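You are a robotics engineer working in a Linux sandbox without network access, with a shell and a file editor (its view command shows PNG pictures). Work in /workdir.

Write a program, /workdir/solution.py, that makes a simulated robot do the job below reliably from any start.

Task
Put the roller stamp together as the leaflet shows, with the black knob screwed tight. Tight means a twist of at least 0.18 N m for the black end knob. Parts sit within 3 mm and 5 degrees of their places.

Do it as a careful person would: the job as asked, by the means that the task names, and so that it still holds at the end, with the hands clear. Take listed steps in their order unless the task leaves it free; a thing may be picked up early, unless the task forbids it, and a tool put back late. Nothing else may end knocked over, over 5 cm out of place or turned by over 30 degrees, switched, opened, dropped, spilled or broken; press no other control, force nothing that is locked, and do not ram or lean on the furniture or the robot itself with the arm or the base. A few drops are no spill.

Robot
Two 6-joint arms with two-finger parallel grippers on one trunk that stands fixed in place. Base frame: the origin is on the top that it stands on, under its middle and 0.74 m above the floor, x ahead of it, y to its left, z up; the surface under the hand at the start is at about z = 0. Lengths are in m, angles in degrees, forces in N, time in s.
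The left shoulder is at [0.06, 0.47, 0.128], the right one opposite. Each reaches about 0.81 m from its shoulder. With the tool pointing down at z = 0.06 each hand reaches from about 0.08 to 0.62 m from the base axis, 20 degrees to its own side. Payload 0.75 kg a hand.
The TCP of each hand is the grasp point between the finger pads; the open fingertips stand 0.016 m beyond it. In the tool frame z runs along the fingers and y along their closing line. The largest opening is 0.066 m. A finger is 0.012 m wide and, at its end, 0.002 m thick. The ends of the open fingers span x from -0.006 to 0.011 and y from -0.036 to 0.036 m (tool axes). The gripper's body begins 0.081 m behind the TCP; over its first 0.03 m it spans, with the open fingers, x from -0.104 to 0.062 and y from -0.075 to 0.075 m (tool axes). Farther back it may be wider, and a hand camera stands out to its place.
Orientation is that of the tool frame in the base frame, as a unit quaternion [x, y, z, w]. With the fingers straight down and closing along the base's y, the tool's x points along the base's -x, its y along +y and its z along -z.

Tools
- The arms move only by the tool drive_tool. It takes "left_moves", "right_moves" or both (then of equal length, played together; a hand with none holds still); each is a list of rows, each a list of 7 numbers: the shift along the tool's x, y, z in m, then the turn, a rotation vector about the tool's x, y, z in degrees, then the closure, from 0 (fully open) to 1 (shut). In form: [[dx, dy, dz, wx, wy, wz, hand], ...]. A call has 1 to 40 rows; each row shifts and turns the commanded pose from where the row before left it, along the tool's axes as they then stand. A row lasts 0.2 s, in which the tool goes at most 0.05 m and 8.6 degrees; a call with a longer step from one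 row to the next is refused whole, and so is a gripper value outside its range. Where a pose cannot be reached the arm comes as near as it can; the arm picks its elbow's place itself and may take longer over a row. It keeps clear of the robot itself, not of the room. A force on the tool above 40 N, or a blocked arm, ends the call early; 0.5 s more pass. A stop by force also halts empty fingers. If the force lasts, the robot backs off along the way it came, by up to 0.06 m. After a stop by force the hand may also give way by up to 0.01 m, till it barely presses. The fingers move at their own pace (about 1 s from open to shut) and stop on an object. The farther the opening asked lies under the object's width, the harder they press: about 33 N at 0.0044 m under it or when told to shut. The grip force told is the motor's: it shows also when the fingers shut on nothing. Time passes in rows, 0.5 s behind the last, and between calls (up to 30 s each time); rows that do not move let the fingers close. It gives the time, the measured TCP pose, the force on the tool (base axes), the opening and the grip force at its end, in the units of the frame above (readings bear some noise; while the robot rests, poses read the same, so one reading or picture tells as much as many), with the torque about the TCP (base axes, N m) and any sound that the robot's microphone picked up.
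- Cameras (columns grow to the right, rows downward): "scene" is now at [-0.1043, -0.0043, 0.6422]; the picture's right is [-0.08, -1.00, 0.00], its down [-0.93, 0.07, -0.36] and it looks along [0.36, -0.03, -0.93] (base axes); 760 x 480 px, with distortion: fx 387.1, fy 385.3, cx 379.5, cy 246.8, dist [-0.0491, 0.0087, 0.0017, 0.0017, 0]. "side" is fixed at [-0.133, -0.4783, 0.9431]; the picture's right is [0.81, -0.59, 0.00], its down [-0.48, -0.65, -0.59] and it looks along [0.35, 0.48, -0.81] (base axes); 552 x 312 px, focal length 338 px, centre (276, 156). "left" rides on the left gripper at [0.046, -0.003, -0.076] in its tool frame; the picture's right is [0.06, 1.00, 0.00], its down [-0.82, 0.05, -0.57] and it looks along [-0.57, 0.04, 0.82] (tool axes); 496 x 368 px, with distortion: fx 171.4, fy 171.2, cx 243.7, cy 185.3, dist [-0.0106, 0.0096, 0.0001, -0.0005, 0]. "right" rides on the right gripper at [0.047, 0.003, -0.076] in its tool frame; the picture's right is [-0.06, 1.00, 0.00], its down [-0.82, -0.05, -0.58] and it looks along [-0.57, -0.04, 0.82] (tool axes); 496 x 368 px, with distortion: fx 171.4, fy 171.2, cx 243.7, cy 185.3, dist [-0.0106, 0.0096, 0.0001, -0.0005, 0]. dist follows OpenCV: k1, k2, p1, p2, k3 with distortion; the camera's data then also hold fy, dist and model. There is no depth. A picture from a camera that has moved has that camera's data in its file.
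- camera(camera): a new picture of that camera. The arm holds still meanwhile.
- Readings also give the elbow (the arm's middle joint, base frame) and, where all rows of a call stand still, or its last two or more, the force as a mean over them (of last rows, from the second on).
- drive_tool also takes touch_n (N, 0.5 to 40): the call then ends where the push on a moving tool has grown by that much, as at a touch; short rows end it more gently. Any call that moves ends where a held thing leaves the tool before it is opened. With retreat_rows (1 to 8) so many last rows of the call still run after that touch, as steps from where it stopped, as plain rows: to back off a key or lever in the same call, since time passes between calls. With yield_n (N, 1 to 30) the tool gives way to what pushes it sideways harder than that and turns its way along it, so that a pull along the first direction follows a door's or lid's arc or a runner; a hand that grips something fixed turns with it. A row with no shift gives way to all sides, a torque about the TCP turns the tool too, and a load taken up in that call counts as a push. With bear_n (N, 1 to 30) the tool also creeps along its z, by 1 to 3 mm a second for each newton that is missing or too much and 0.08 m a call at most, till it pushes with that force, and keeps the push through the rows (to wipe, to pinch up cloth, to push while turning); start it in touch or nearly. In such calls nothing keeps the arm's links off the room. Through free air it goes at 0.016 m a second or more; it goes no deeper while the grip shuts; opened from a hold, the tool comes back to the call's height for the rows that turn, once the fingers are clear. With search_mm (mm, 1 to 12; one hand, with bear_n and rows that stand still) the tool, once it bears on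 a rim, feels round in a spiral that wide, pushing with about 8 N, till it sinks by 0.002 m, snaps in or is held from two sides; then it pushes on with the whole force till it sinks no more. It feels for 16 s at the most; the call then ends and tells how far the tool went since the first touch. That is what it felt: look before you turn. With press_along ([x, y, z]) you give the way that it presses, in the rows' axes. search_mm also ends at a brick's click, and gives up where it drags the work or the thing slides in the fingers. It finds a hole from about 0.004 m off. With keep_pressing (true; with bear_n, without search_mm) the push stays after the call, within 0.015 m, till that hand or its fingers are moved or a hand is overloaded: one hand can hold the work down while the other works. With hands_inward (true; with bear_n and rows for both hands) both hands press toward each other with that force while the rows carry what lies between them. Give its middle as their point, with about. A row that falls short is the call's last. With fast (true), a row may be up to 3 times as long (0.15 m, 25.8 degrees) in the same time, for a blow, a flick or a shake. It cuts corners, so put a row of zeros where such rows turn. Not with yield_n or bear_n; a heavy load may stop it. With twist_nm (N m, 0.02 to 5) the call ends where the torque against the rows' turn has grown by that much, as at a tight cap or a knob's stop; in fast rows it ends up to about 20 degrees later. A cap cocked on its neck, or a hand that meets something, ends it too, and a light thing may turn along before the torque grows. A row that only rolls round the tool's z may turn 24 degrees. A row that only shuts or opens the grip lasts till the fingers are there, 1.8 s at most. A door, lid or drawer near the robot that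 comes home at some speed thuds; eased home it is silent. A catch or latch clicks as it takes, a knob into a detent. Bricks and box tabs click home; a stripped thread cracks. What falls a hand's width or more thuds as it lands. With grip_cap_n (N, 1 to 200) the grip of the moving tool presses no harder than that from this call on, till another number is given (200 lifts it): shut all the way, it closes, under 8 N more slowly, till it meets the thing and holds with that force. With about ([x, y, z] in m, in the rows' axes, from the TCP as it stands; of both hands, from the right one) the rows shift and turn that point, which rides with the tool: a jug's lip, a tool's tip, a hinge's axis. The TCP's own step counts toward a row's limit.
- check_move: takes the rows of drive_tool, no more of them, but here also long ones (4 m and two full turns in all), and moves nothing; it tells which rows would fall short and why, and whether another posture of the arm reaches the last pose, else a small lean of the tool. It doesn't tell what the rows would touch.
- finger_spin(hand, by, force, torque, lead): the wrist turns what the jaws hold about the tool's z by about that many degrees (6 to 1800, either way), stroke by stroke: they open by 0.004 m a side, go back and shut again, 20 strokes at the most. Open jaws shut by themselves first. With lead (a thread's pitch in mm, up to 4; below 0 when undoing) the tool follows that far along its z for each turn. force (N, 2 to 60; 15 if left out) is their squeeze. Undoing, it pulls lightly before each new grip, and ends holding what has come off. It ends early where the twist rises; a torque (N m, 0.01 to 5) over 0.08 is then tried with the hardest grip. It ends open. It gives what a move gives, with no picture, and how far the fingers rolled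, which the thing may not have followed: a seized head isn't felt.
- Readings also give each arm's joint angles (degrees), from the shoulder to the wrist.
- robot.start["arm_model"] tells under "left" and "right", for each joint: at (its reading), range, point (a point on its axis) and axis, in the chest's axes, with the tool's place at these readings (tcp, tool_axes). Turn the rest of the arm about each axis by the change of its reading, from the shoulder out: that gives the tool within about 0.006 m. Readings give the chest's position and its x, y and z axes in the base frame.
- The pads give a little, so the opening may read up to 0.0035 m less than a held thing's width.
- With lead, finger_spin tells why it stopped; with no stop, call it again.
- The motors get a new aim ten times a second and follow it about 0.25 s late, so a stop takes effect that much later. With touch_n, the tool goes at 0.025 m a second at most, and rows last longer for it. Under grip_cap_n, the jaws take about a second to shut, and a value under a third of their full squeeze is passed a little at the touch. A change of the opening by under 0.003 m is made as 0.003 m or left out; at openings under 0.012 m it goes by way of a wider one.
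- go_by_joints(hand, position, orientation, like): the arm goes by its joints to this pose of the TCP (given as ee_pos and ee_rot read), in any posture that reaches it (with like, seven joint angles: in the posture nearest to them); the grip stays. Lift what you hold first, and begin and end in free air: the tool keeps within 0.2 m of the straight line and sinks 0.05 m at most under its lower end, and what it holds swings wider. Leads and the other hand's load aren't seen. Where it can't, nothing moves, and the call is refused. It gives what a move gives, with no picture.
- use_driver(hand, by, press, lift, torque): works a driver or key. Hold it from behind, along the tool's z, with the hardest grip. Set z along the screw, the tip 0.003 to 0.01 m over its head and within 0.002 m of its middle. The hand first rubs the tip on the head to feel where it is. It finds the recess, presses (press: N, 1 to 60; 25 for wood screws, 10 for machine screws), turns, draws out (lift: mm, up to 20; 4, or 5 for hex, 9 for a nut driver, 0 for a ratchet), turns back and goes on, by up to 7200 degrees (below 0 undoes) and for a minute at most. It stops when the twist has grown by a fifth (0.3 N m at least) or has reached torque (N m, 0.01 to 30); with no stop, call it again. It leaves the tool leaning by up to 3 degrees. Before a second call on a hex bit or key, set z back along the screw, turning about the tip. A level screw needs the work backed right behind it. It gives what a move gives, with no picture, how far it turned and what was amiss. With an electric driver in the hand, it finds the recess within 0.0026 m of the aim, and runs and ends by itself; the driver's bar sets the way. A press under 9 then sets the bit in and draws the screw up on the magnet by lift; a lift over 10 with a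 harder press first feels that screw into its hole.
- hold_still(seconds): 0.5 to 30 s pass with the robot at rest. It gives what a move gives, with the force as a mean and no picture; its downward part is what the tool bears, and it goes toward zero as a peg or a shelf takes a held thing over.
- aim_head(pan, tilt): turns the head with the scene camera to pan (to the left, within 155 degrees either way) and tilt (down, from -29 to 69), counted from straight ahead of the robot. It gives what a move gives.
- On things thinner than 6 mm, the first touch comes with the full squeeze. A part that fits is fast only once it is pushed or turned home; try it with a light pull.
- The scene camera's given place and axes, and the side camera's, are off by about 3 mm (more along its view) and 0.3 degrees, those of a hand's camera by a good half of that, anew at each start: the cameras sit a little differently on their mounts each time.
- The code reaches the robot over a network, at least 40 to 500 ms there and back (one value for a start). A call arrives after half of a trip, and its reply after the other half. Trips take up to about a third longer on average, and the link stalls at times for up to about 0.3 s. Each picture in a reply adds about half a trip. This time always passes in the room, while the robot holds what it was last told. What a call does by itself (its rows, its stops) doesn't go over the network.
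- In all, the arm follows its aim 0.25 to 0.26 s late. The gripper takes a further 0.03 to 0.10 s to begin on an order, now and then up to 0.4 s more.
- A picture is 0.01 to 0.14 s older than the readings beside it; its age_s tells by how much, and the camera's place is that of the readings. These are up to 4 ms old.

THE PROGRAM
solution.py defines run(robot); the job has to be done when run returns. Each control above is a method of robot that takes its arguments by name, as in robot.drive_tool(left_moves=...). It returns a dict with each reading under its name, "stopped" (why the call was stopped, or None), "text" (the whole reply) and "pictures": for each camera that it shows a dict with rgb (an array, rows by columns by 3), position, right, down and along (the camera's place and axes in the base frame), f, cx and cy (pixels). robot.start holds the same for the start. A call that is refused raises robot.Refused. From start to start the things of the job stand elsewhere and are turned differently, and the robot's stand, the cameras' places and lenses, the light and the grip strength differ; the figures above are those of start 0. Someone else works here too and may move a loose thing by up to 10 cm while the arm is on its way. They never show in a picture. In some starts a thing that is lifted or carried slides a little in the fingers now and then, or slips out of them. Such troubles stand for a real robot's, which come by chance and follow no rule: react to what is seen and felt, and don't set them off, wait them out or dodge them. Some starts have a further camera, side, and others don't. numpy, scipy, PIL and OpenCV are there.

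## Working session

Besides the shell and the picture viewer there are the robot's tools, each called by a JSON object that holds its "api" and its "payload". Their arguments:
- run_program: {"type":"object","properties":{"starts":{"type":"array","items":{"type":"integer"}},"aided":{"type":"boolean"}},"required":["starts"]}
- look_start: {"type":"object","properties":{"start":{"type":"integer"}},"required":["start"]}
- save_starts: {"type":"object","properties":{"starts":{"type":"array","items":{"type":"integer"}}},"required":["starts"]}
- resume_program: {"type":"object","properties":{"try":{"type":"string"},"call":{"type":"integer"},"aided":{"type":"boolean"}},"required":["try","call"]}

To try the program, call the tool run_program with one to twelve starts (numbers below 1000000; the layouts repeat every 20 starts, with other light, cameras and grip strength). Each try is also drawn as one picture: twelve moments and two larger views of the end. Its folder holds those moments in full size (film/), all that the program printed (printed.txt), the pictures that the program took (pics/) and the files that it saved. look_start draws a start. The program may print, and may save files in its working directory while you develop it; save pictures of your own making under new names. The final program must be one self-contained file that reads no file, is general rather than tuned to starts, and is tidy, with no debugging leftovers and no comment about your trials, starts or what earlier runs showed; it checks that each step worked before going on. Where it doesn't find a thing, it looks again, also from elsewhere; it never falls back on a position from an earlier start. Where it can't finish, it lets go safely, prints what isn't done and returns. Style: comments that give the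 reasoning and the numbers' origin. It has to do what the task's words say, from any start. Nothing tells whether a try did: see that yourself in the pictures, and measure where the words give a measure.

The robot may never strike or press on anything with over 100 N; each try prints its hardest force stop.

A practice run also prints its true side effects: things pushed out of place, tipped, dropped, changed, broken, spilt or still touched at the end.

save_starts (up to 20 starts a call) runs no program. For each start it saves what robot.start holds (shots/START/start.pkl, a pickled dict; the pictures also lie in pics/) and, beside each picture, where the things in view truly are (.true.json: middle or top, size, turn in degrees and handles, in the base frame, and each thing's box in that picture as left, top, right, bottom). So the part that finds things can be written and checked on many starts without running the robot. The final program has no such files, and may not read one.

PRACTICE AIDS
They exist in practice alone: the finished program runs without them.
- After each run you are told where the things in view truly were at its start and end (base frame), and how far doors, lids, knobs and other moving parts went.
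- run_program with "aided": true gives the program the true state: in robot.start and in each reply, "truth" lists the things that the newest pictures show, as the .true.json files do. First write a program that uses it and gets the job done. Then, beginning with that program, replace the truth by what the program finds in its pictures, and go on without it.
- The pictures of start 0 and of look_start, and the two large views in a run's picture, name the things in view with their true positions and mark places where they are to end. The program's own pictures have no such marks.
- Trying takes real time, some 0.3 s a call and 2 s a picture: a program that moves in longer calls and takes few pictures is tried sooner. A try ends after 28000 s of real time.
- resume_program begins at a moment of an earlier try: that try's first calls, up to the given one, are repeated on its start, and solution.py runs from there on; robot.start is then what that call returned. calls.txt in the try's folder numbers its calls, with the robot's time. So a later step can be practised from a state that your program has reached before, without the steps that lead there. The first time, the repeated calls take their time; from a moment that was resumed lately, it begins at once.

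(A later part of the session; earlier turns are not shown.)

```bash
cd /workdir && sed -n 420,900p solution.py
```

```text
        self.doubt = np.tile(np.diag([0.5, 0.12]) * DEG, (6, 1, 1)) ** 2
        self.closure = 0.0
        self.mount = None               # the camera's pose in the tool frame
        self.boards = None              # where this arm finds the boards
        self.load = None                # the thing in the hand, and its pose in the tool frame
        self.grip = None
        self.read(start)
        self.command = self.joints
        self.told_mount = inv(self.chain(self.joints)[0]) @ View(start["pictures"][side]).pose

    def chain(self, joints):
        """The tool's pose at these joint angles, and its Jacobian."""
        rotation, place, axes, points = np.eye(3), np.zeros(3), [], []
        for axis, point, angle in zip(self.axes, self.points, joints - self.zero):
            axes.append(rotation @ axis)
            points.append(rotation @ point + place)
            rotation = rotation @ turn(axis * angle)
            place = points[-1] - rotation @ point
        tool = pose(rotation, place) @ self.rest
        return tool, np.c_[np.cross(axes, tool[:3, 3] - np.array(points)), axes].T

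    def true_pose(self, joints):
        """Each joint is off by a constant, and bends with the lever that gravity has on it."""
        tool, jacobian = self.chain(joints + self.offset + self.sag * self.chain(joints)[1][2])
        return self.origin @ tool, jacobian

    def read(self, reply):
        """Takes in a reply. The joints read to 0.1 degrees only, so the finer TCP reading sharpens them."""
        self.reply = reply
        self.width = reply[self.side + "_gripper_width"]
        joints = np.array(reply[self.side + "_joint angles"])[self.JOINTS] * DEG
        told = pose(Rotation.from_quat(reply[self.side + "_ee_rot"]).as_matrix(), reply[self.side + "_ee_pos"])
        tool, jacobian = self.chain(joints)
        trust = np.repeat([10.0, 0.7], 3)
        self.joints = joints + np.linalg.lstsq(np.vstack([jacobian * trust[:, None], np.eye(6)]),
                                               np.r_[gap(tool, told) * trust, np.zeros(6)], rcond=None)[0]

    @property
    def pose(self):
        return self.true_pose(self.joints)[0]

    @property
    def has_landed(self):
        """The joints' friction reads as up to 5 N upward; more means that the hand rests on something."""
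        return self.reply[self.side + "_ft_force"][2] > 6

    def solve(self, goal, joints=None, margin=DEG):
        """Joint angles for a pose, elbow up and that far inside the joints' ranges, or None."""
        if joints is None:
            joints = self.zero.copy()
            joints[0] += wrapped(heading(goal[:3, 3] - 0.2 * goal[:3, 2] - self.base)
                                 - heading(self.rest[:3, 3] - self.base)) * self.axes[0, 2]
            tool = self.chain(joints)[0]
            joints[5] += turn_vector(tool[:3, :3].T @ turn_onto(goal[:3, 2], tool[:3, 2]) @ goal[:3, :3])[2]
        for _ in range(25):
            tool, jacobian = self.true_pose(joints)
            error = gap(tool, goal)
            if np.abs(error).max() < 2e-5:
                joints = wrapped(joints)
                return joints if np.all((joints > self.limits[0] + margin) & (joints < self.limits[1] - margin)) else None
            step = np.linalg.solve(jacobian.T @ jacobian + 1e-5 * np.eye(6), jacobian.T @ error)
            joints = joints + step / max(1, np.abs(step).max() / 0.4)
        return None

    def drive(self, rows, **options):
        """Sends rows of six numbers, with the present closure. Tells why they ended early, if they did."""
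        rows = [[float(value) for value in (*row, self.closure)] for row in rows]
        for first in range(0, len(rows), 40):
            self.read(self.robot.drive_tool(**{self.side + "_moves": rows[first:first + 40]}, **options))
            if self.reply["stopped"] or "out of reach" in self.reply["text"]:
                return self.reply["stopped"] or "it fell short"
        return None

    def path(self, first, goal, stride):
        """Joint angles along a straight way to the goal, or None if it's out of reach."""
        start, last = self.true_pose(first)[0][:3, 3], self.solve(goal)
        if last is None:
            return None
        count = int(max(norm(goal[:3, 3] - start) / stride, np.abs(last - first).max() / (6 * DEG))) + 1
        stations = []
        for share in np.linspace(0, 1, count + 1)[1:]:
            # The orientation follows the joints' own way, so the wrist never turns through its stop.
            between = first + share * (last - first)
            joints = self.solve(pose(self.true_pose(between)[0][:3, :3], start + share * (goal[:3, 3] - start)), between)
            stations.append(between if joints is None else joints)
        return stations

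    def move(self, goal, stride=30 * MM, free=True):
        """One straight move, with each joint's command led by what it will trail. Tells whether it was stopped.

        Only moves that are known to end in free air teach the filter: it would take a contact for a bias.
        """
        first, rows = self.joints, []
        stations = self.path(first, goal, stride)
        if stations is None:
            raise Trouble(f"the {self.side} hand can't reach {np.round(goal[:3, 3], 3)}")
        bias, play = self.trail[:, 0], np.maximum(self.trail[:, 1], 0.03 * DEG)
        lead = np.clip((self.command - first - bias) / play, -1, 1)
        for before, joints in zip([first] + stations, stations):
            lead = np.clip(lead + (joints - before) / (0.04 * DEG), -1, 1)
            command = joints + bias + lead * play
            step = inv(self.chain(self.command)[0]) @ self.chain(command)[0]
            self.command = command
            spin = turn_vector(step[:3, :3])
            parts = int(max(norm(step[:3, 3]) / (49 * MM), norm(spin) / (8.5 * DEG))) + 1
            rows += [[*(turn(-spin * i / parts) @ step[:3, 3] / parts), *(spin / parts / DEG)] for i in range(parts)]
        stopped = self.drive(rows)
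        if not stopped and not self.is_at(goal, 40 * MM):
            stopped = "it went astray"
        self.doubt += np.diag([0.1 * DEG + 0.015 * np.abs(self.joints - first).max(), 0.01 * DEG]) ** 2
        if stopped:
            self.lose_track()
        elif free and not self.has_landed:
            slopes = np.c_[np.ones(6), lead]
            shared = np.einsum("jab,jb->ja", self.doubt, slopes)
            gain = shared / ((slopes * shared).sum(1, keepdims=True) + (0.15 * DEG) ** 2)
            self.trail += gain * np.clip(stations[-1] - self.joints, -3 * DEG, 3 * DEG)[:, None]
            self.trail = np.clip(self.trail, [-6 * DEG, 0], [6 * DEG, DEG])
            self.doubt -= gain[:, :, None] * shared[:, None, :]
        return stopped

    def lose_track(self):
        """A call that ends early leaves the command where the arm has got to."""
        self.command, self.trail[:, 0] = self.joints, 0.0
        self.doubt[:, 0, 0] += DEG ** 2

    def go(self, goal, within=2 * MM, stride=30 * MM):
        """Moves until the tool is that near to the goal (in height, where it's softest, twice that) or has landed."""
        for _ in range(6):
            stopped = self.move(goal, stride)
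            if stopped:
                raise Trouble(f"the {self.side} hand was stopped: {stopped}")
            if self.is_at(goal, within) or self.has_landed:
                break

    def is_at(self, goal, within):
        return norm(gap(goal, self.pose) * [1, 1, 0.5, 0.04, 0.04, 0.04]) < within

    def roll(self, angle, **options):
        """Turns the last joint alone, which leaves the others where friction holds them. Tells whether it was stopped."""
        count = int(abs(angle) / (15 * DEG)) + 1
        stopped = self.drive([[0, 0, 0, 0, 0, angle / count / DEG]] * count + [np.zeros(6)] * 2, **options)
        self.command = self.command + [0, 0, 0, 0, 0, angle]
        if stopped:
            self.lose_track()
        return stopped

    def set_fingers(self, width):
        self.closure = float(np.clip(1 - width / OPEN, 0, 1))
        self.drive([np.zeros(6)] * 2)

    def find_mount(self, view):
        """The camera sits some millimetres off its told place; the fingers in its picture show how.

        They are so near that a millimetre is two or three pixels, so the fit starts from places all round.
        """
        view.pose = self.told_mount
        starts = [shift(np.array([x, y, z]) * MM) for x in (0, -3, 3, -6, 6) for y in (0, -4, 4) for z in (0, -4, 4)]
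        fit = max((Fit([view], fingers_shape(self.width), np.eye(4), [2 * MM] * 3 + [0.2 * DEG] * 3, start=start)
                   for start in starts), key=lambda fit: fit.score)
        if fit.score < 0.45:
            raise Trouble(f"the {self.side} hand's fingers don't stand out in its picture")
        self.mount = inv(fit.pose) @ view.pose

    def look(self):
        """A picture of the hand's camera, at its true pose and with the fingers marked as covering it."""
        reply = self.robot.camera(camera=self.side)
        view = View(reply["pictures"][self.side])
        # The arm creeps a little even at rest; the camera's told pose says where it has got to.
        tool, jacobian = self.chain(self.joints)
        self.joints = self.joints + np.linalg.solve(jacobian, gap(tool, view.pose @ inv(self.told_mount)))
        if self.mount is None:
            self.find_mount(view)
        view.pose, view.joints, view.tool = self.pose @ self.mount, self.joints, self.pose
        for side in (1, -1):
            root = np.array([[-25, 8, -50], [25, 20, -35], [30, 30, -40], [0, 60, -60]]) * MM + Y * self.width / 2
            tip = np.array([[7.7, 0, 16.3]]) * MM + Y * self.width / 2
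            corners = np.vstack([finger_lines(self.width, side).reshape(-1, 3), np.vstack([root, tip]) * [1, side, 1]])
            view.paint(view.covered, apply(self.pose, corners), 3)
        return view

    def calibrate(self, sightings, boards):
        """Fits the joints' offsets and sag, and the boards' places, to edges of the boards seen from many postures.

        A sighting holds the joints, a board's index, points on that board and the planes through the camera's
        eye on which they were seen (normals in camera axes). The whole arm may shift, too: both arms then
        have the boards, and all between them, where the head's camera has them.
        """
        spread = np.r_[[1 * DEG] * 3, [3 * DEG] * 3, [0.7 * DEG] * 6, [10 * MM] * 2,
                       np.tile([2.5 * MM, 2.5 * MM, 0.5 * DEG], len(boards))]

        def residuals(scaled):
            values = scaled * spread
            self.offset, self.sag, self.origin = values[:6], values[6:12], shift([*values[12:14], 0])
            self.boards = [moved(board, np.r_[x, y, 0, 0, 0, yaw])
                           for board, (x, y, yaw) in zip(boards, values[14:].reshape(-1, 3))]
            misses = []
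            for joints, index, points, normals in sightings:
                rays = unit(apply(inv(self.true_pose(joints)[0] @ self.mount) @ self.boards[index], points))
                misses.append((rays * normals).sum(1))
            misses = np.concatenate(misses) / (0.3 * DEG)
            # Large misses count less than their square, so that a stray edge can't pull the fit over.
            return np.r_[misses / (1 + misses ** 2) ** 0.25, scaled]

        best = least_squares(residuals, np.zeros(len(spread)), method="lm", ftol=1e-5)
        return np.median(np.abs(residuals(best.x)[:-len(spread)])) * 0.3 * DEG


class Trouble(Exception):
    """A step didn't work."""


class Blocked(Trouble):
    """A part can't be seen or got at, perhaps because another one is in the way."""


# ---------------------------------------------------------------- the things (sizes in mm, measured in pictures)

# The body's frame: origin on the table under the axle, x from the block toward the axle.
BLOCK = Prism(-112.3, -34.0, 18.2, (8.3, 4.7), 0, 56.8, bevel=1.0, pitch=2.0)
TONGUE = Prism(-60, 18, 18, (2, 17), 0, 4, pitch=3.0)
AXLE = cylinder(5.5, 4, 57)
STUD = cylinder(3, 57, 72)
PIN = cylinder(2.2, 57, 63.7, x=-57.0)
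STACK = cylinder(24, 4, 57)             # the room that the wheels take up

BOARD = Prism(-90, 90, 90, (0.01, 0.01), 0, 9, pitch=10.0)
FELT_SQUARE = Prism(-86, 86, 86, (0.01, 0.01), 0, 9, pitch=5.0)
BOARD_SHAPE = Shape(lambda eye: FELT_SQUARE.edges(eye, TOP), FELT)
RIB = Prism(32, 77, 4, (0.01, 0.01), 9, 17, pitch=4.0)      # one board has two, 32 mm to either side of its middle

# What the hands have to keep off, with a margin.
TABLE = Prism(-1000, 1000, 1000, (1, 1), -100, 0, pitch=500)
POST = cylinder(65, 0, 700)
ARM_BASE = cylinder(110, 0, 200)
LEAFLET = Prism(-20, 200, 230, (1, 1), -100, 330, pitch=50)
LEAFLET_LEAN = 26 * DEG
# The other hand, in its tool frame: fingers, rail, camera with bracket, and wrist.
HAND = [Prism(-20, 20, 45, (1, 1), -81, 16, pitch=50), Prism(-22, 22, 75, (1, 1), -111, -81, pitch=50),
        Prism(-120, 62, 38, (1, 1), -125, -72, pitch=50), cylinder(57, -300, -111)]


def clearances(points, obstacles):
    """For sets of points, the least distance of each set from each obstacle (a solid and its pose)."""
    return np.stack([solid.distance(apply(inv(placed), points)).min(-1) for solid, placed in obstacles], -1)


class Thing(Shape):
    """A loose thing. Its frame's z is its axis and solids give its bulk.

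    The fingers close along its y on a width, at the point waist, with their ends past it by one of the
    reaches: the first if there is room, since a deep grip leaves most for the thing to slide.
    """

    def __init__(self, name, outline, material, solids, width, reaches, waist=(0, 0, 0), is_round=True):
        super().__init__(outline, material)
        self.name, self.solids, self.is_round = name, solids, is_round
        self.width, self.reaches, self.waist = width * MM, np.array(reaches) * MM, np.array(waist) * MM
        self.corners = np.vstack([solid.corners for solid in solids])
        self.half_height = self.corners[:, 2].max()
        self.reversible = len(solids) == 1
        self.pose, self.was_held = None, False
        self.seat = None                # where it belongs in the body's frame
        self.gates = []                 # the ends of the shafts that it has to pass on the way there: (z, x)


def either_face(outline):
    """Extends an outline of a top face to a thing that looks the same from below."""
    def mirrored(eye):
        mirror = np.array([1, 1, 1 if eye[2] > 0 else -1])
        return tuple(column * mirror for column in outline(eye * mirror))
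    return mirrored


def make_body():
    def outline(eye):
        return joined(clear_of(BLOCK.edges(eye, ("far", "flanks")), eye, TONGUE), hollow(PIN.edges(eye, ("far",))))
    return Thing("body", outline, RED, [BLOCK, TONGUE, AXLE, STUD], 36.4, (10, 7, 4), (-62, 0, 44), is_round=False)


def make_ring(name, material, radius, thickness, edges):
    rim, bore = (cylinder(r, -thickness / 2, thickness / 2) for r in (radius, 6.2))
    outline = either_face(lambda eye: joined(rim.edges(eye, edges), hollow(bore.edges(eye, TOP))))
    return Thing(name, outline, material, [rim], 2 * radius, thickness / 2 - np.array([1.2, 2.2, 3.5]))


def make_wheel(colour, material):
    """Only its top face counts: the stamps stand out over the lower rim."""
    return make_ring(colour + " wheel", material, 22.9, 12, TOP)


def make_spacer(which):
    return make_ring(which + " spacer", WHITE, 14.1, 8, TOP + ("foot",))


def make_plate():
    slab = Prism(-44, 44, 15.9, (1, 1), -2.5, 2.5, bevel=0.8)
    holes = [cylinder(3.6, -2.5, 2.1, x) for x in (-28.7, 28.7)]
    outline = either_face(lambda eye: joined(slab.edges(eye, ("far",)), *(hollow(hole.edges(eye, TOP)) for hole in holes)))
    return Thing("side plate", outline, RED, [slab], 31.8, (5, 3.5, 2, 1, 0.3), is_round=False)


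def make_knob():
    disc, hub, bore = cylinder(12.9, -2.2, 8), cylinder(7.4, -8, -2.2), cylinder(3.0, -8, 8)
    mouth = either_face(lambda eye: hollow(bore.edges(eye, TOP)))

    def outline(eye):
        return joined(clear_of(disc.edges(eye, SILHOUETTE), eye, hub), clear_of(hub.edges(eye, SILHOUETTE), eye, disc),
                      mouth(eye))
    return Thing("knob", outline, GLOSSY_BLACK, [disc, hub], 25.8, (7.5, 5.2, 3), (0, 0, 2.9))


# ---------------------------------------------------------------- finding things from above

CELL = 1.5 * MM
GRID = np.stack(np.meshgrid(np.arange(-0.06, 0.62, CELL), np.arange(-0.62, 0.62, CELL), [0.0], indexing="ij"), -1)[:, :, 0]


def cells(points):
    """(column, row) in the grid under these points."""
    return (np.asarray(points)[..., 1::-1] - GRID[0, 0, 1::-1]) / CELL


def around(place, radius):
    return norm(GRID[..., :2] - place[:2], axis=-1) < radius


def from_above(view, height):
    """The picture laid onto the grid at that height, and where it has anything to show."""
    pixels = view.pixels(GRID + Z * height)
    return view.colours(pixels), view.shows(pixels)


def stencil(outline_points):
    """A kernel that takes the mean over a convex outline round the origin."""
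    size = int(np.abs(outline_points[:, :2]).max() / CELL) + 8
    hull = cv2.convexHull(np.round((outline_points[:, 1::-1] / CELL + size) * 16).astype(np.int32))
    return cv2.fillConvexPoly(np.zeros((2 * size + 1,) * 2, np.float32), hull, 1.0, shift=4)


def blob_score(likeness, mask, border=0.5):
    """How fully the material fills the mask at each place, less a share of how much of it lies just outside."""
    outside = cv2.dilate(mask, np.ones((11, 11))) - cv2.dilate(mask, np.ones((5, 5)))
    return cv2.filter2D(likeness.astype(np.float32), -1, mask / mask.sum() - border * outside / outside.sum())


def peaks(score, least, count, apart):
    """The best places of a score map, as (row, column)."""
    score, found = score.copy(), []
    while len(found) < count and score.max() > least:
        row, column = np.unravel_index(np.argmax(score), score.shape)
        found.append((row, column))
        cv2.circle(score, (int(column), int(row)), int(apart / CELL), 0, -1)
    return found


def find_boards(view):
    """The two felt-covered boards, the left one first."""
    rgb, seen = from_above(view, BOARD.top)
    felt = (cv2.blur(FELT(cv2.blur(rgb, (3, 3))) * (rgb.max(-1) > 0.25) * seen, (3, 3)) > 0.5).astype(np.uint8)
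    _, labels, stats, _ = cv2.connectedComponentsWithStats(felt)
    boards = []
    for label in 1 + np.argsort(-stats[1:, cv2.CC_STAT_AREA])[:4]:
        centre, size, angle = cv2.minAreaRect((GRID[labels == label][:, :2] / MM).astype(np.float32))
        if 150 < min(size) and max(size) < 200:
            guess = upright(np.r_[centre, 0] * MM, wrapped(4 * angle * DEG) / 4)
            spread = [10 * MM, 10 * MM, 0.1 * MM, 1e-3, 1e-3, 5 * DEG]
            boards.append(Fit([view], BOARD_SHAPE, guess, spread, (5, 3, 2, 1.5)).pose)
    return sorted(boards[:2], key=lambda board: -board[1, 3])


def find_ribs(view, boards):
    """The board that has the ribs and their two poses on it: the side of a board that shows most bare wood there."""
    def bare_wood(side):
        index, ribs = side
        crest = np.linspace(36 * MM, 73 * MM, 20)[:, None] * X + RIB.top * Z
        return WOOD(view.colours(view.pixels([apply(boards[index] @ rib, crest) for rib in ribs]))).sum()

    sides = [(index, [upright((0, 0, 0), quarter * 90 * DEG) @ shift(Y * y * MM) for y in (32, -32)])
             for index in range(len(boards)) for quarter in range(4)]
    return max(sides, key=bare_wood)


def find_leaflet(view):
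    """The middle of the leaflet's foot, with x pointing under the leaflet.

    Its bottom row has a red drawing larger than any real part; the foot is the long edge from shadow
    to white a few centimetres in front of that.
    """
    rgb, seen = from_above(view, 0.0)
    red = (RED(rgb) > 0.5) & seen & (GRID[..., 0] > 0.28)
    _, _, stats, centres = cv2.connectedComponentsWithStats(red.astype(np.uint8))
    wide = [i for i in range(1, len(stats))
            if stats[i, cv2.CC_STAT_WIDTH] * CELL > 0.14 and stats[i, cv2.CC_STAT_AREA] * CELL ** 2 > 0.006]
    if not wide:
        return None
    drawing = GRID[tuple(np.round(centres[wide[0]][::-1]).astype(int))]
    rise = np.clip(ndimage.gaussian_filter(rgb.min(-1), 1.5, order=(1, 0)), -0.02, 0.02)
    feet = [upright(drawing, yaw * DEG) @ shift([-ahead, 0.1, 0])
            for yaw in np.arange(-15, 15.1, 1.0) for ahead in np.arange(0.05, 0.10, CELL)]
    line = np.linspace(-0.19, 0.19, 100)[:, None] * Y
    return max(feet, key=lambda foot: ndimage.map_coordinates(rise, cells(apply(foot, line)).T[::-1], order=1).sum())


def find_body(view, body, fitted, ground):
    """The upright body's pose: its silhouette is tried on the red patches, turned every way.

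    Once wheels hide the tongue, it is their colours that tell the front from the back.
    """
    height = 30 * MM
    rgb, seen = from_above(view, height)
    red, wheels = RED(rgb) * seen * ground, np.max([material(rgb) for material in (TEAL, YELLOW, PINK)], axis=0) * seen
    pieces = [(BLOCK.corners, 1.0), (TONGUE.corners, 1.0)]
    pieces += [(apply(part.seat, part.corners), 1.0 if part.material is RED else 2.0) for part in fitted]
    best, found = 0.55, None
    for row, column in peaks(cv2.GaussianBlur(red.astype(np.float32), (0, 0), 12), 0.3, 2, 50 * MM):
        window = np.s_[max(row - 90, 0):row + 90, max(column - 90, 0):column + 90]
        for yaw in np.arange(0, 360, 6) * DEG:
            trial = upright(GRID[row, column], yaw) @ shift(X * 60 * MM)
            mask = np.zeros((201, 201), np.float32)
            for corners, label in sorted(pieces, key=lambda piece: -norm(apply(trial, piece[0].mean(0)) - view.eye)):
                rays = apply(trial, corners) - view.eye
                shadow = view.eye + rays * (height - view.eye[2]) / rays[:, 2:]
                hull = cv2.convexHull(np.round((cells(shadow) - [column, row] + 100) * 16).astype(np.int32))
                cv2.fillConvexPoly(mask, hull, label, shift=4)
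            score = blob_score(red[window], np.float32(mask == 1))
            if (mask == 2).any():
                score += 0.4 * blob_score(wheels[window], np.float32(mask == 2), 0)
            if score.max() > best:
                at = np.unravel_index(np.argmax(score), score.shape)
                best, found = score.max(), shift(GRID[window][at] - GRID[row, column]) @ trial
    if found is None:
        return None
    return Fit([view], body, found, [4 * MM, 4 * MM, 0.1 * MM, 1e-3, 1e-3, 4 * DEG], (3, 2, 1.5)).pose


def find_part(view, part, ground):
    """Places on that ground where the part seems to lie, the likeliest first."""
    height = 17 * MM
    rgb, seen = from_above(view, height)
    rim, yaws = part.solids[0].corners, np.zeros(1) if part.is_round else np.arange(0, 180, 7.5) * DEG
    if part.material is WHITE:
        # A white ring hardly stands out from the table, but its dark hole with white all round does.
        pale = rgb.min(-1) * GREY(rgb)
        ring = [np.roll(pale, np.round(10 * MM / CELL * np.array([np.cos(a), np.sin(a)])).astype(int), (0, 1))
                for a in np.arange(12) * 30 * DEG]
        scores = [2 * (np.sort(ring, axis=0)[1:6].mean(0) - cv2.blur(rgb.max(-1), (3, 3))) + 0.25]
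    else:
        likeness = part.material(rgb) * seen
        scores = [blob_score(likeness, stencil(0.9 * rim @ turn(Z * yaw).T), 0.8) for yaw in yaws]
    best = np.max(scores, axis=0) * seen * ground
    found = peaks(best, 0.4, 3, 0.9 * np.ptp(rim[:, 0]))
    return [upright(GRID[at] + Z * (height - part.half_height / 2), yaws[np.argmax([score[at] for score in scores])])
            for at in found]


def find_stud(view, guess):
    """The stud's middle: the grey patch in the red side plate, within 6 mm of the guess. None if there is no such patch."""
    cell = 0.25 * MM
    offsets = np.stack(np.meshgrid(*[np.arange(-36, 37) * cell] * 2, [0.0]), -1)[:, :, 0]
    for radius in (9 * MM, 6 * MM):
        pixels = view.pixels(guess + offsets)
        red, green, _ = np.moveaxis(view.colours(pixels), -1, 0)
        grey = ramp((red - green) / (red + green + 0.01), 0.3, 0.12) * view.shows(pixels) * (norm(offsets, axis=-1) < radius)
        # Seen from straight above, the stud and the hole round it cover 40 square millimetres.
        if not 15 < grey.sum() * (cell / MM) ** 2 < 80:
            return None
        guess = guess + np.tensordot(grey, offsets) / grey.sum()
    return guess


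def measure(views, part, guess, supports):
    """The best fit of a part that lies near the guess: flat, tilted over an edge, on its side or upside down.

    From above, the knob looks much the same either way up, so a fit also has to rest on one of the supports.
    """
    def merit(fit):
        hover = abs(clearances(apply(fit.pose, part.corners), supports).min())
        return fit.score - 0.08 * ramp(hover, 2 * MM, 6 * MM)

    tilts = [(0, 1), (25, 6), (55, 6), (90, 8), (180, 1)] if part.is_round else [(0, 1), (18, 6)]
```

```bash
cd /workdir && sed -n 900,1400p solution.py
```

```text
    tilts = [(0, 1), (25, 6), (55, 6), (90, 8), (180, 1)] if part.is_round else [(0, 1), (18, 6)]
    yaw = turn(Z * heading(guess[:3, 0]))
    starts = [guess[:3, :3]] + [turn(turn(Z * way) @ X * tilt * DEG) @ yaw
                                for tilt, count in tilts for way in np.arange(count) * 2 * np.pi / count]
    spread = [8 * MM] * 3 + [25 * DEG] * 3
    waist = apply(guess, part.waist)
    fit = max((Fit(views, part, pose(start, waist) @ shift(-part.waist), spread) for start in starts), key=merit)
    if part.reversible and fit.pose[2, 2] < 0:
        fit.pose = fit.pose @ pose(turn(X * np.pi))
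    if part.is_round:
        # With the frame's y level, a grip across it takes a tilted part at equal heights.
        axis = fit.pose[:3, 2]
        fit.pose[:3, :3] = turn(Z * heading(axis)) @ turn(Y * angle_between(axis, Z))
    return fit


# ---------------------------------------------------------------- the job

TRAVEL_HEIGHT = 0.115           # of the TCP: a part in the fingers then clears the stud by 2 cm
RUN_UP = 28 * MM                # from where the fingers come straight in: the thickest part, and some room
SURE = 0.25                     # share of an outline that has to show as edges for a fit to count
STEEPEST = 50 * DEG             # lean of the hand at which its camera comes down to the height of its fingertips
TIGHT = 0.18                    # N m, from the task
PITCH = 1 * MM                  # of the stud's M6 thread
STROKE = 120 * DEG              # a roll of the wrist that keeps the camera's bracket away from the other hand
CIRCLE = np.arange(0, 360, 15) * DEG


def spread_out(poses, points):
    """The points as they lie at each of the poses."""
    poses = np.asarray(poses)
    return points @ poses[:, :3, :3].transpose(0, 2, 1) + poses[:, None, :3, 3]


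def crowding(room, scale, overlap=0.0):
    """A cost for each candidate that rises steeply as it comes near to obstacles; infinite beyond that overlap."""
    return np.where(room.min(-1) > -overlap, np.exp(-np.maximum(room, -overlap) / scale).sum(-1), np.inf)


def tilt_of(tool):
    return angle_between(tool[:3, 2], -Z)


def slant_of(grip):
    """How far a held part's axis is from the fingers' direction."""
    return angle_between(grip[:3, 2], -Z)


def lies_at(view, thing, placed):
    """Whether this picture by itself shows the thing at that pose."""
    return Fit([view], thing, placed, [MM] * 3 + [2 * DEG] * 3, (2, 1.5)).score > 0.7 * SURE


class Job:
    def __init__(self, robot):
        self.robot = robot
        self.left, self.right = self.arms = Arm(robot, "left"), Arm(robot, "right")
        self.body, self.plate, self.knob = make_body(), make_plate(), make_knob()
        # The leaflet's order, from the bottom up.
        rings = [make_wheel("teal", TEAL), make_spacer("first"), make_wheel("yellow", YELLOW), make_spacer("second"),
                 make_wheel("pink", PINK)]
        height = TONGUE.top
        for ring in rings:
            ring.seat = shift(Z * (height + ring.half_height))
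            ring.gates = [(STUD.top, 0.0), (AXLE.top, 0.0)]
            height += 2 * ring.half_height
        self.plate.seat = shift([-28.6 * MM, 0, AXLE.top + self.plate.half_height])
        self.knob.seat = shift(Z * (AXLE.top + 2 * self.plate.half_height + self.knob.half_height))
        self.plate.gates = [(STUD.top, 0.0), (PIN.top, PIN.middle[0])]
        self.loose, self.fitted = rings + [self.plate, self.knob], []
        self.laid_aside = []
        self.setbacks, self.chance = 0, np.random.default_rng(0)        # mishaps since the last part went on
        self.screwed = 0.0              # how far the knob has gone down the thread
        self.twist = 0.0                # that the knob has been seen to take
        self.boards = self.ribs = self.leaflet = self.workplace = None

    # ------------------------------------------------------------ getting about

    def other(self, arm):
        return self.arms[1 - self.arms.index(arm)]

    def supports(self, arm):
        """What parts can lie on, as pairs of a solid and its pose."""
        found = [(TABLE, np.eye(4))]
        if self.ribs is not None:
            found += [(BOARD, board) for board in arm.boards]
            found += [(RIB, arm.boards[self.ribs[0]] @ rib) for rib in self.ribs[1]]
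        return found

    def obstacles(self, arm, without=()):
        """Everything known, as pairs of a solid and its pose."""
        found = self.supports(arm) + [(POST, arm.origin)] + [(ARM_BASE, shift(each.base)) for each in self.arms]
        if self.leaflet is not None:
            found.append((LEAFLET, self.leaflet @ pose(turn(Y * LEAFLET_LEAN))))
        found += [(solid, self.other(arm).pose) for solid in HAND]
        without = (*without, arm.load)
        placed = [(thing, thing.pose) for thing in [self.body] + self.loose if thing.pose is not None]
        placed += [(part, self.body.pose @ part.seat) for part in self.fitted if self.body not in without]
        return found + [(solid, where) for thing, where in placed if thing not in without for solid in thing.solids]

    @staticmethod
    def bulk(arm):
        """Points all over the hand and what it holds, in the tool frame."""
        points = hand_points(arm.width)
        return points if arm.load is None else np.vstack([points, apply(arm.grip, arm.load.corners[::3])])

    def room_along(self, arm, joints, waypoints, points, obstacles):
        """The points' least clearance from each obstacle on a way through the waypoints; -1 if there is no such way."""
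        stations = [joints]
        for waypoint in waypoints:
            leg = arm.path(stations[-1], waypoint, 15 * MM)
            if leg is None:
                return -1.0
            stations += leg
        return clearances(spread_out([arm.true_pose(joints)[0] for joints in stations[1:]], points), obstacles).min(0)

    def routes(self, arm, goal):
        """Ways to the goal, the short ones first: up, across and down, if need be by a place where the hand can turn."""
        start = arm.pose
        if norm(start[:2, 3] - goal[:2, 3]) < 0.06:
            yield [goal]
        places = [np.array([x, y * np.sign(arm.base[1])]) for x in (0.2, 0.23, 0.28) for y in (-0.06, 0.04, 0.14, 0.24)]
        places.sort(key=lambda place: norm(place - start[:2, 3]) + norm(place - goal[:2, 3]))
        # The body stays low if it can, so that it would land on its foot if it slipped.
        for height in (start[2, 3] if arm.load is self.body else TRAVEL_HEIGHT) + np.array([0, 0.02, 0.05, 0.08]):
            up, over = (shift(Z * max(height - end[2, 3], 0)) @ end for end in (start, goal))
            # A stretched arm can't rise straight up.
            drawn_in = shift(unit((arm.base - start[:3, 3]) * [1, 1, 0]) * 0.03) @ up
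            for first in (up, drawn_in):
                yield [first, over, goal]
                for place in places:
                    yield [first, pose(start[:3, :3], [*place, height]), pose(goal[:3, :3], [*place, height]), over, goal]

    def travel(self, arm, goal, within=2 * MM):
        points, obstacles = self.bulk(arm), self.obstacles(arm)
        # The ends are given, so a way can't be expected to have more room than they do.
        ends = clearances(spread_out([arm.pose, goal], points), obstacles).min(0)
        ways = ((route, share) for share in (0.5, 0.15) for route in self.routes(arm, goal))
        for route, share in ways:
            wanted = np.minimum(share * np.minimum(ends, 24 * MM), ends - 2 * MM)
            if np.all(self.room_along(arm, arm.joints, route, points, obstacles) > wanted):
                for waypoint, following in zip(route, route[1:]):
                    if norm(gap(waypoint, following)) > MM and norm(gap(arm.pose, waypoint)) > 3 * MM:
                        arm.go(waypoint, 8 * MM, stride=45 * MM)
                return arm.go(goal, within)
        raise Trouble(f"the {arm.side} hand has no free way to {np.round(goal[:3, 3], 3)}")

    def park(self, arm):
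        """Ahead of its own shoulder, where the arm hides nothing and is out of the other's way."""
        goal = pose(pointing_down(np.pi), arm.base + [0.3, 0, 0.22])
        if norm(gap(arm.pose, goal)[:3]) > 30 * MM:
            self.travel(arm, goal, 10 * MM)

    def choose(self, arm, tools, costs, turning=0.05, onward=None):
        """The index of the cheapest tool pose that the arm can reach, with a small price on the wrist's turning.

        onward may give for each pose a second one that the arm has to get to from there.
        """
        best, lowest = None, np.inf
        # Once things keep going wrong, the costs are shaken a little, so that the same choice isn't made again.
        costs = costs + self.chance.uniform(0, 0.2 * np.clip(self.setbacks - 1, 0, 4), len(costs))
        for index in np.argsort(costs)[:300]:
            if costs[index] >= lowest:
                break
            # The hand comes to it from above. The margin is for what later measurements change.
            goals = [tools[index]] + ([onward[index]] if onward else [])
            stations = [arm.solve(shift(Z * rise) @ goal, margin=7 * DEG)
                        for goal in goals for rise in (max(TRAVEL_HEIGHT - goal[2, 3], 0), 0)]
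            if all(joints is not None for joints in stations):
                cost = costs[index] + turning * np.abs(np.diff([arm.joints] + stations[1::2], axis=0))[:, 3:].sum()
                # Near the end of the reach, a millimetre costs the elbow a degree.
                cost += 4 * ramp(min(joints[2] for joints in stations), 35 * DEG, 25 * DEG)
                if cost < lowest:
                    best, lowest = index, cost
        if best is None:
            raise Blocked(f"the {arm.side} hand finds no room near {np.round(tools[0][:3, 3], 3)}")
        return best

    def look(self, arm):
        return arm.look() if arm.load is None else self.measure_grip(arm)

    def look_at(self, arm, target, distance, earlier=(), sides=CIRCLE):
        """A hand camera's picture of the target, from a direction some 35 degrees off those of the earlier views."""
        # The free part of the picture is ahead of the fingers: round 10 degrees off the tool's axis, or 0 with a load.
        sight = turn(Y * (-10 * DEG if arm.load is None else 0)) @ Z
        tools = [pose(pointing_down(side, lean * DEG), target) @ shift(-distance * sight - [0.046, 0, -0.076])
                 for side in sides for lean in (0, -15, 20)]
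        costs = crowding(clearances(spread_out(tools, self.bulk(arm)), self.obstacles(arm)) - 8 * MM, 8 * MM)
        for i, tool in enumerate(tools):
            apart = min([angle_between(tool[:3, :3] @ sight, target - view.eye) for view in earlier], default=np.pi)
            costs[i] += 0.5 * tilt_of(tool) + 3 * max(35 * DEG - apart, 0)
        self.travel(arm, tools[self.choose(arm, tools, costs, 0.1)], 5 * MM)
        return self.look(arm)

    # ------------------------------------------------------------ finding things

    def overviews(self):
        """Pictures of the head's camera with the arms parked: straight ahead first, then turned a little."""
        for arm in self.arms:
            self.park(arm)
        for pan, tilt in ((0, 66), (15, 60), (-15, 60)):
            self.robot.aim_head(pan=pan, tilt=tilt)
            reply = self.robot.camera(camera="scene")
            yield View(reply["pictures"]["scene"])

    def ground(self):
        """Where loose things can lie: on or near the boards or between them, but not in the robot or the leaflet."""
        middle = shift((self.boards[0][:3, 3] + self.boards[1][:3, 3]) / 2)
        ground = np.any([BOARD.distance(apply(inv(place), GRID)) < 0.15 for place in (*self.boards, middle)], axis=0)
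        ground &= ~around(np.zeros(3), 0.06) & ~around(self.left.base, 0.12) & ~around(self.right.base, 0.12)
        behind, aside, _ = np.moveaxis(apply(inv(self.leaflet), GRID), -1, 0)
        return ground & ((behind < -10 * MM) | (np.abs(aside) > 0.22 + 0.25 * behind))

    def hide_body(self, view):
        for solid in (BLOCK, TONGUE, STUD, STACK if self.fitted else AXLE):
            view.paint(view.covered, apply(self.body.pose, solid.corners), 2)
        return view

    def is_over_seat(self, part, within):
        return part.pose is not None and norm(gap(self.body.pose @ part.seat, part.pose)[:2]) < within

    def is_on(self, part):
        """Whether a part's pose is that of a fitted one.

        The knob only has to be on the stud. A plate that missed the pin would lie on its end, 7 degrees aslant.
        """
        if not self.is_over_seat(part, 7 * MM):
            return False
        lift, slant = part.pose[2, 3] - part.seat[2, 3], angle_between(part.pose[:3, 2], Z)
        return lift > -5 * MM if part is self.knob else lift < 3.5 * MM and slant < (4 if part is self.plate else 10) * DEG

    def survey(self):
        """Rough places of everything."""
        for view in self.overviews():
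            boards, leaflet = find_boards(view), find_leaflet(view)
            if len(boards) == 2 and leaflet is not None:
                self.boards = self.left.boards = self.right.boards = boards
                self.leaflet, self.ribs = leaflet, find_ribs(view, boards)
                if self.update(view):
                    return
        raise Trouble("the boards, the leaflet or the body aren't to be seen")

    def update(self, view):
        """Takes the rough places of the body and the loose parts from an overview. Tells whether it shows the body."""
        ground = self.ground()
        body = find_body(view, self.body, self.fitted, ground)
        if body is None:
            return False
        self.body.pose = body
        self.hide_body(view)
        for i, part in enumerate(self.loose):
            places = find_part(view, part, ground)[sum(other.material is part.material for other in self.loose[:i]):]
            # What was left on the body can't be told from it at this distance.
            if not self.is_over_seat(part, 20 * MM):
                part.pose = places[0] if places else None
        return True

    def show_boards(self, arm, view, sightings):
        """Adds the boards' edges in this view to the sightings and refits the arm. Returns the angle left over.

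        Until the far board has been sighted, an error of the shoulder's joint can put it 3 cm from where it's expected.
        """
        ways = np.array([0 * X, X, -X, Y, -Y]) * 15 * MM
        for index in [self.arms.index(arm)] if len(sightings) < 3 else [0, 1]:
            board = arm.boards[index]
            fits = [Fit([view], BOARD_SHAPE, board, np.repeat([5 * MM, DEG], 3))]
            if sum(sighting[1] == index for sighting in sightings) < 3:
                spread = np.repeat([20 * MM, 4 * DEG] if len(sightings) < 3 else [12 * MM, DEG], 3)
                fits += [Fit([view], BOARD_SHAPE, board, spread, (25, 18, 12, 8, 5, 3, 2, 1.5), shift(way) @ board)
                         for way in ways]
            fit = max(fits, key=lambda fit: fit.score * (fit.count > 25))
            if fit.score > SURE and fit.count > 25:
                points, across, _, offsets, strength = match_edges(view, BOARD_SHAPE, fit.pose, 1.5)
                good = np.flatnonzero((strength > 0.25) & (np.abs(offsets) < 0.7))[::2]
                normals = unit(across[good]) @ view.pose[:3, :3]
                sightings.append((view.joints, index, apply(inv(fit.pose), points[good]), normals))
        return arm.calibrate(sightings, self.boards) if sightings else np.inf

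    def calibrate(self, arm):
        """Shows the boards to the hand's camera from the postures that it will work in, and fits the arm to them."""
        centre, inward = self.boards[self.arms.index(arm)][:3, 3], -np.sign(arm.base[1])
        middle = np.array([0.2, 0.0, 0.0])
        # (where, camera's heading mirrored for the left arm, lean): first the own board from high above.
        tour = [(centre + Z * 0.17, 180, 0), (centre + Z * 0.17, 230, 0), (centre + Z * 0.17, 280, 0),
                (centre + Z * 0.11, 100, 0), (centre + Z * 0.11, 160, 20), (centre + Z * 0.11, 230, -20),
                (middle + Z * 0.14, 270, 0), (middle + Z * 0.14, 180, 0), (middle + Z * 0.12, 90, 0)]
        detour = [(place + Z * 0.03, side + 25, lean) for place, side, lean in tour]
        sightings, miss = [], np.inf
        for stop, (place, side, lean) in enumerate(tour + detour):
            if stop >= len(tour) and len(sightings) >= 7:
                break
            with contextlib.suppress(Trouble):
                self.travel(arm, pose(pointing_down(inward * side * DEG, lean * DEG), place), 10 * MM)
                miss = self.show_boards(arm, arm.look(), sightings)
        if len(sightings) < 5 or miss > 0.25 * DEG:
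            raise Trouble(f"the {arm.side} hand's camera doesn't see the boards well enough")
        self.park(arm)

    def guesses(self, arm, part):
        """Places to try for a part: where it was, what the head's camera shows, the stud, what the hand's camera shows."""
        if part.pose is not None:
            yield part.pose
        ground = self.ground() & around(arm.base, 0.62)
        view = next(self.overviews())
        self.update(view)
        yield from find_part(view, part, ground)
        if part is self.loose[0] and part.was_held:
            yield self.body.pose @ shift([part.seat[0, 3], 0, AXLE.top + 3 * MM + part.half_height])
        # What slips out over the body can land behind it, hidden from the head.
        board = arm.boards[self.arms.index(arm)][:3, 3]
        behind = apply(self.body.pose, X * -45 * MM) + X * 45 * MM
        for target in (behind, board) if part.was_held else (board, behind):
            views = []
            with contextlib.suppress(Blocked):
                for _ in range(3):
                    views.append(self.hide_body(self.look_at(arm, target, 0.22, views)))
                    yield from find_part(views[-1], part, ground)[:2]

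    def sight(self, arm, part, guess):
        """Two close pictures of a part near the guess and its pose in them, or None if it isn't there."""
        views = [self.look_at(arm, guess[:3, 3], 0.135)]
        places = find_part(views[0], part, around(guess[:3, 3], 25 * MM))
        fit = max((measure(views, part, place, self.supports(arm)) for place in [guess] + places[:1]),
                  key=lambda fit: fit.score)
        if fit.score > 0.8 * SURE:
            views.append(self.look_at(arm, fit.pose[:3, 3], 0.125, views))
            fit = measure(views, part, fit.pose, self.supports(arm))
            # Seen edge-on, a ring's outline fits any straight edge, but it does so from one side only.
            if fit.score > SURE and all(lies_at(view, part, fit.pose) for view in views):
                return views, fit.pose

    def locate(self, arm, part):
        """Measures the part's pose, and its neighbours', and returns the pictures.

        Where the fingers would find no room, the search goes on: it may be a look-alike, or have a twin.
        """
        crowded = []
        for guess in self.guesses(arm, part):
            if any(norm(gap(guess, place)[:2]) < 15 * MM for place in crowded):
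                continue
            try:
                # Whether it's on already can only be told if the same arm has measured the body, too.
                if norm(gap(self.body.pose @ part.seat, guess)[:2]) < 25 * MM:
                    self.locate_body(arm)
                sighting = self.sight(arm, part, guess)
            except Trouble:
                continue
            if sighting is None:
                continue
            views, part.pose = sighting
            for other in self.loose:
                if other is not part and other.pose is not None and norm(gap(other.pose, part.pose)[:3]) < 0.1:
                    near = measure(views, other, other.pose, self.supports(arm))
                    if norm(gap(near.pose, part.pose)[:3]) < 5 * MM:
                        other.pose = crowded[0] if crowded else None        # the twins have changed roles
                    elif near.score > SURE:
                        other.pose = near.pose
            with contextlib.suppress(Blocked):
                if self.is_on(part) or self.plan_grip(arm, part):
                    return views
            crowded.append(part.pose)
        part.pose = crowded[0] if crowded else None
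        raise Blocked(f"the {part.name} " + ("can't be got at" if crowded else "isn't to be found"))

    # ------------------------------------------------------------ handling parts

    def plan_grip(self, arm, part, destination=None):
        """The part's pose in the tool frame and the opening for the roomiest grip, as square to the part as can be."""
        # Where the robot's post stands right beside the body, only the block's rear end can be had.
        waists = [(part.waist, 0.0)] + [(part.waist - X * 35 * MM, 2.0)] * (part is self.body)
        options = []
        for side in CIRCLE if part.is_round else (0, np.pi):
            for lean in np.arange(-150, 151, 7.5) * DEG:
                if tilt_of(part.pose @ pose(pointing_down(side, lean))) > STEEPEST:
                    continue
                for (rank, reach), (waist, price) in itertools.product(enumerate(part.reaches), waists):
                    grip = shift([PAD, 0, TIP - reach]) @ inv(pose(pointing_down(side, lean), waist))
                    options.append((grip, price + 0.25 * rank + 2 * abs(lean) + 0.5 * (lean != 0)))
        tools = [part.pose @ inv(grip) for grip, _ in options]
        onward = None if destination is None else [destination @ inv(grip) for grip, _ in options] * 2
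        obstacles, costs, openings = self.obstacles(arm), np.zeros(0), part.width + np.array([13, 7]) * MM
        for opening in openings:
            # The hand needs room on its way in, too. The arm is soft enough for a fingertip to brush something.
            points = np.vstack([hand_points(opening), hand_points(opening) - Z * RUN_UP])
            room = clearances(spread_out(tools, points), obstacles)
            costs = np.r_[costs, crowding(room, 2.5 * MM, 1.5 * MM) + [cost for _, cost in options]]
        if onward:
            room = clearances(spread_out(onward, hand_points(openings[0])), self.obstacles(arm, [part]))
            costs += crowding(room, 2.5 * MM)
        best = self.choose(arm, tools * 2, costs, onward=onward)
        return options[best % len(tools)][0], openings[best // len(tools)]

    def holds(self, arm, part):
        """The opening reads up to 3.5 mm under a held width."""
        return -5 * MM < arm.width - part.width < 2 * MM

    def measure_grip(self, arm, fresh=False):
        """Fits the held part's pose in the tool frame. Returns the picture with the part marked as covering it."""
        part, view = arm.load, arm.look()
        own = copy.copy(view)
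        own.pose = arm.mount
        shape = Shape(part.outline, part.material, in_hand=True)
        if fresh and part is self.knob:
            # Seen from the side and this close, its hub shows which way up it really is.
            flipped = arm.grip @ shift(part.waist) @ pose(turn(Y * np.pi)) @ shift(-part.waist)
            scores = [Fit([own], shape, grip, [1.5 * MM, 0.5 * MM, 1.5 * MM] + [2 * DEG] * 3).score
                      for grip in (arm.grip, flipped)]
            arm.grip = flipped if scores[1] > scores[0] + 0.05 else arm.grip
        # The pads centre and square the part along their closing line; it can slide and pivot between them.
        spread = [3 * MM, 0.5 * MM, 2 * MM, 3 * DEG, 10 * DEG, 2 * DEG]
        fit = max((Fit([own], shape, arm.grip, spread, start=moved(arm.grip, np.r_[0, 0, 0, 0, pivot * DEG, 0]))
                   for pivot in (0, -20, 20)), key=lambda fit: fit.score)
        if not self.holds(arm, part) or fit.score < 0.7 * SURE:
            raise Trouble(f"the {part.name} doesn't sit in the fingers")
        arm.grip = fit.pose
        for solid in part.solids:
            view.paint(view.covered, apply(view.tool @ arm.grip, solid.corners), 3)
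        return view

    def pick(self, arm, part, views, destination=None):
        """Grips and lifts a thing that has just been measured in these views."""
        grip, opening = self.plan_grip(arm, part, destination)
        arm.set_fingers(opening)
        self.travel(arm, part.pose @ inv(grip) @ shift(Z * -RUN_UP))
        spread = [3 * MM] * 3 + ([0.3 * DEG] * 2 + [3 * DEG] if part is self.body else [5 * DEG] * 3)
        # Look again on the way in and just before closing: the part may have been moved meanwhile.
        for back in (12 * MM, 0.0, 0.0):
            views.append(arm.look())
            fit = Fit(views[-3:], part, part.pose, spread, (5, 3, 2, 1.5))
            if not lies_at(views[-1], part, fit.pose):
                raise Trouble(f"the {part.name} is no longer where it was")
            part.pose = fit.pose
            goal = part.pose @ inv(grip) @ shift(Z * -back)
            if not arm.is_at(goal, 0.8 * MM):
                arm.go(goal, 0.8 * MM, stride=8 * MM)
        arm.set_fingers(0)
        if not self.holds(arm, part):
            raise Trouble(f"the fingers missed the {part.name}")
        arm.load, arm.grip, part.was_held = part, grip, True
        rise = 25 * MM
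        if part is not self.body and self.is_over_seat(part, 20 * MM):
            rise = max(rise, STUD.top + 15 * MM - part.pose[2, 3])
        arm.go(shift(Z * rise) @ arm.pose, 5 * MM, stride=8 * MM)
        self.measure_grip(arm, fresh=True)

    def let_go(self, arm, rise=25 * MM):
        """Opens a little and draws the fingers back."""
        if arm.load is not None:
            arm.load.pose = arm.pose @ arm.grip
        if arm.closure == 1:
            arm.set_fingers(min(max(arm.width + 10 * MM, 35 * MM), OPEN))
        arm.load = None
        arm.move(arm.pose @ shift(Z * -rise), 10 * MM, free=False)

    def set_down(self, arm, where):
        """Lowers the load to that pose, and 2 mm more so that it's sure to rest there, and lets go."""
        self.travel(arm, shift(Z * 25 * MM) @ where @ inv(arm.grip), 5 * MM)
        with contextlib.suppress(Trouble):      # what sits askew beyond measuring has to be put down all the same
            self.measure_grip(arm)
        tool = pose(arm.pose[:3, :3], where[:3, 3] - arm.pose[:3, :3] @ arm.grip[:3, 3])
        tool[2, 3] += apply(where, arm.load.corners)[:, 2].min() - apply(tool @ arm.grip, arm.load.corners)[:, 2].min()
        arm.go(shift(Z * 5 * MM) @ tool, 2 * MM, 8 * MM)
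        arm.move(shift(Z * -2 * MM) @ tool, 3 * MM, free=False)
        self.let_go(arm)

    def lay_down(self, arm):
        """Lays the load on a free patch of felt: upright if the hand can lean that far, else on its side, else as it is.

        Let go within 28 degrees of upright, even the knob falls back onto its hub; it would take 39 to tip it.
        """
        part, board = arm.load, arm.boards[self.arms.index(arm)]
        slant = np.arctan2(arm.grip[0, 2], -arm.grip[2, 2])
        rests = [(quarters * np.sign(slant) * 90 * DEG + miss, 3 * quarters + 4 * abs(miss))
                 for quarters in range(3) for miss in np.arange(-28, 29, 7) * DEG]
        rests = sorted((rest for rest in rests if abs(slant - rest[0]) <= STEEPEST), key=lambda rest: rest[1])
        options = []
        for rest, cost in rests[:9]:
            for side in CIRCLE[::2]:
                turned = pose(pointing_down(side, slant - rest) @ arm.grip[:3, :3])
                height = BOARD.top - apply(turned, part.corners)[:, 2].min()
                options += [(shift(apply(board, [x, y, 0]) + Z * height) @ turned, cost)
                            for x in np.linspace(-0.05, 0.05, 5) for y in np.linspace(-0.05, 0.05, 5)]
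        places = [place for place, _ in options]
        tools, obstacles = [place @ inv(arm.grip) for place in places], self.obstacles(arm)
        costs = crowding(clearances(spread_out(tools, hand_points(part.width + 8 * MM)), obstacles), 2.5 * MM)
        # The next grip needs room all round, and a part that hangs over the board's edge would tip.
        beside = [each for each in obstacles if each[0] not in (TABLE, BOARD)]
        costs += crowding(clearances(spread_out(places, part.corners[::5]), beside) - 4 * MM, 12 * MM)
        costs += [cost + 10 * norm(place[:2, 3] - board[:2, 3]) * (1 if part.is_round else 2) for place, cost in options]
        self.set_down(arm, places[self.choose(arm, tools, costs)])

    # ------------------------------------------------------------ the workplace

    def body_is_handy(self):
        if self.workplace is None:
            return False
        astray = gap(self.workplace, self.body.pose)
        return norm(astray[:2]) < 20 * MM and abs(astray[5]) < 10 * DEG

    def place_for_body(self, left_over, away_from):
        """The roomiest place between the boards for the body, with that share of its turn still to do; or None.
```

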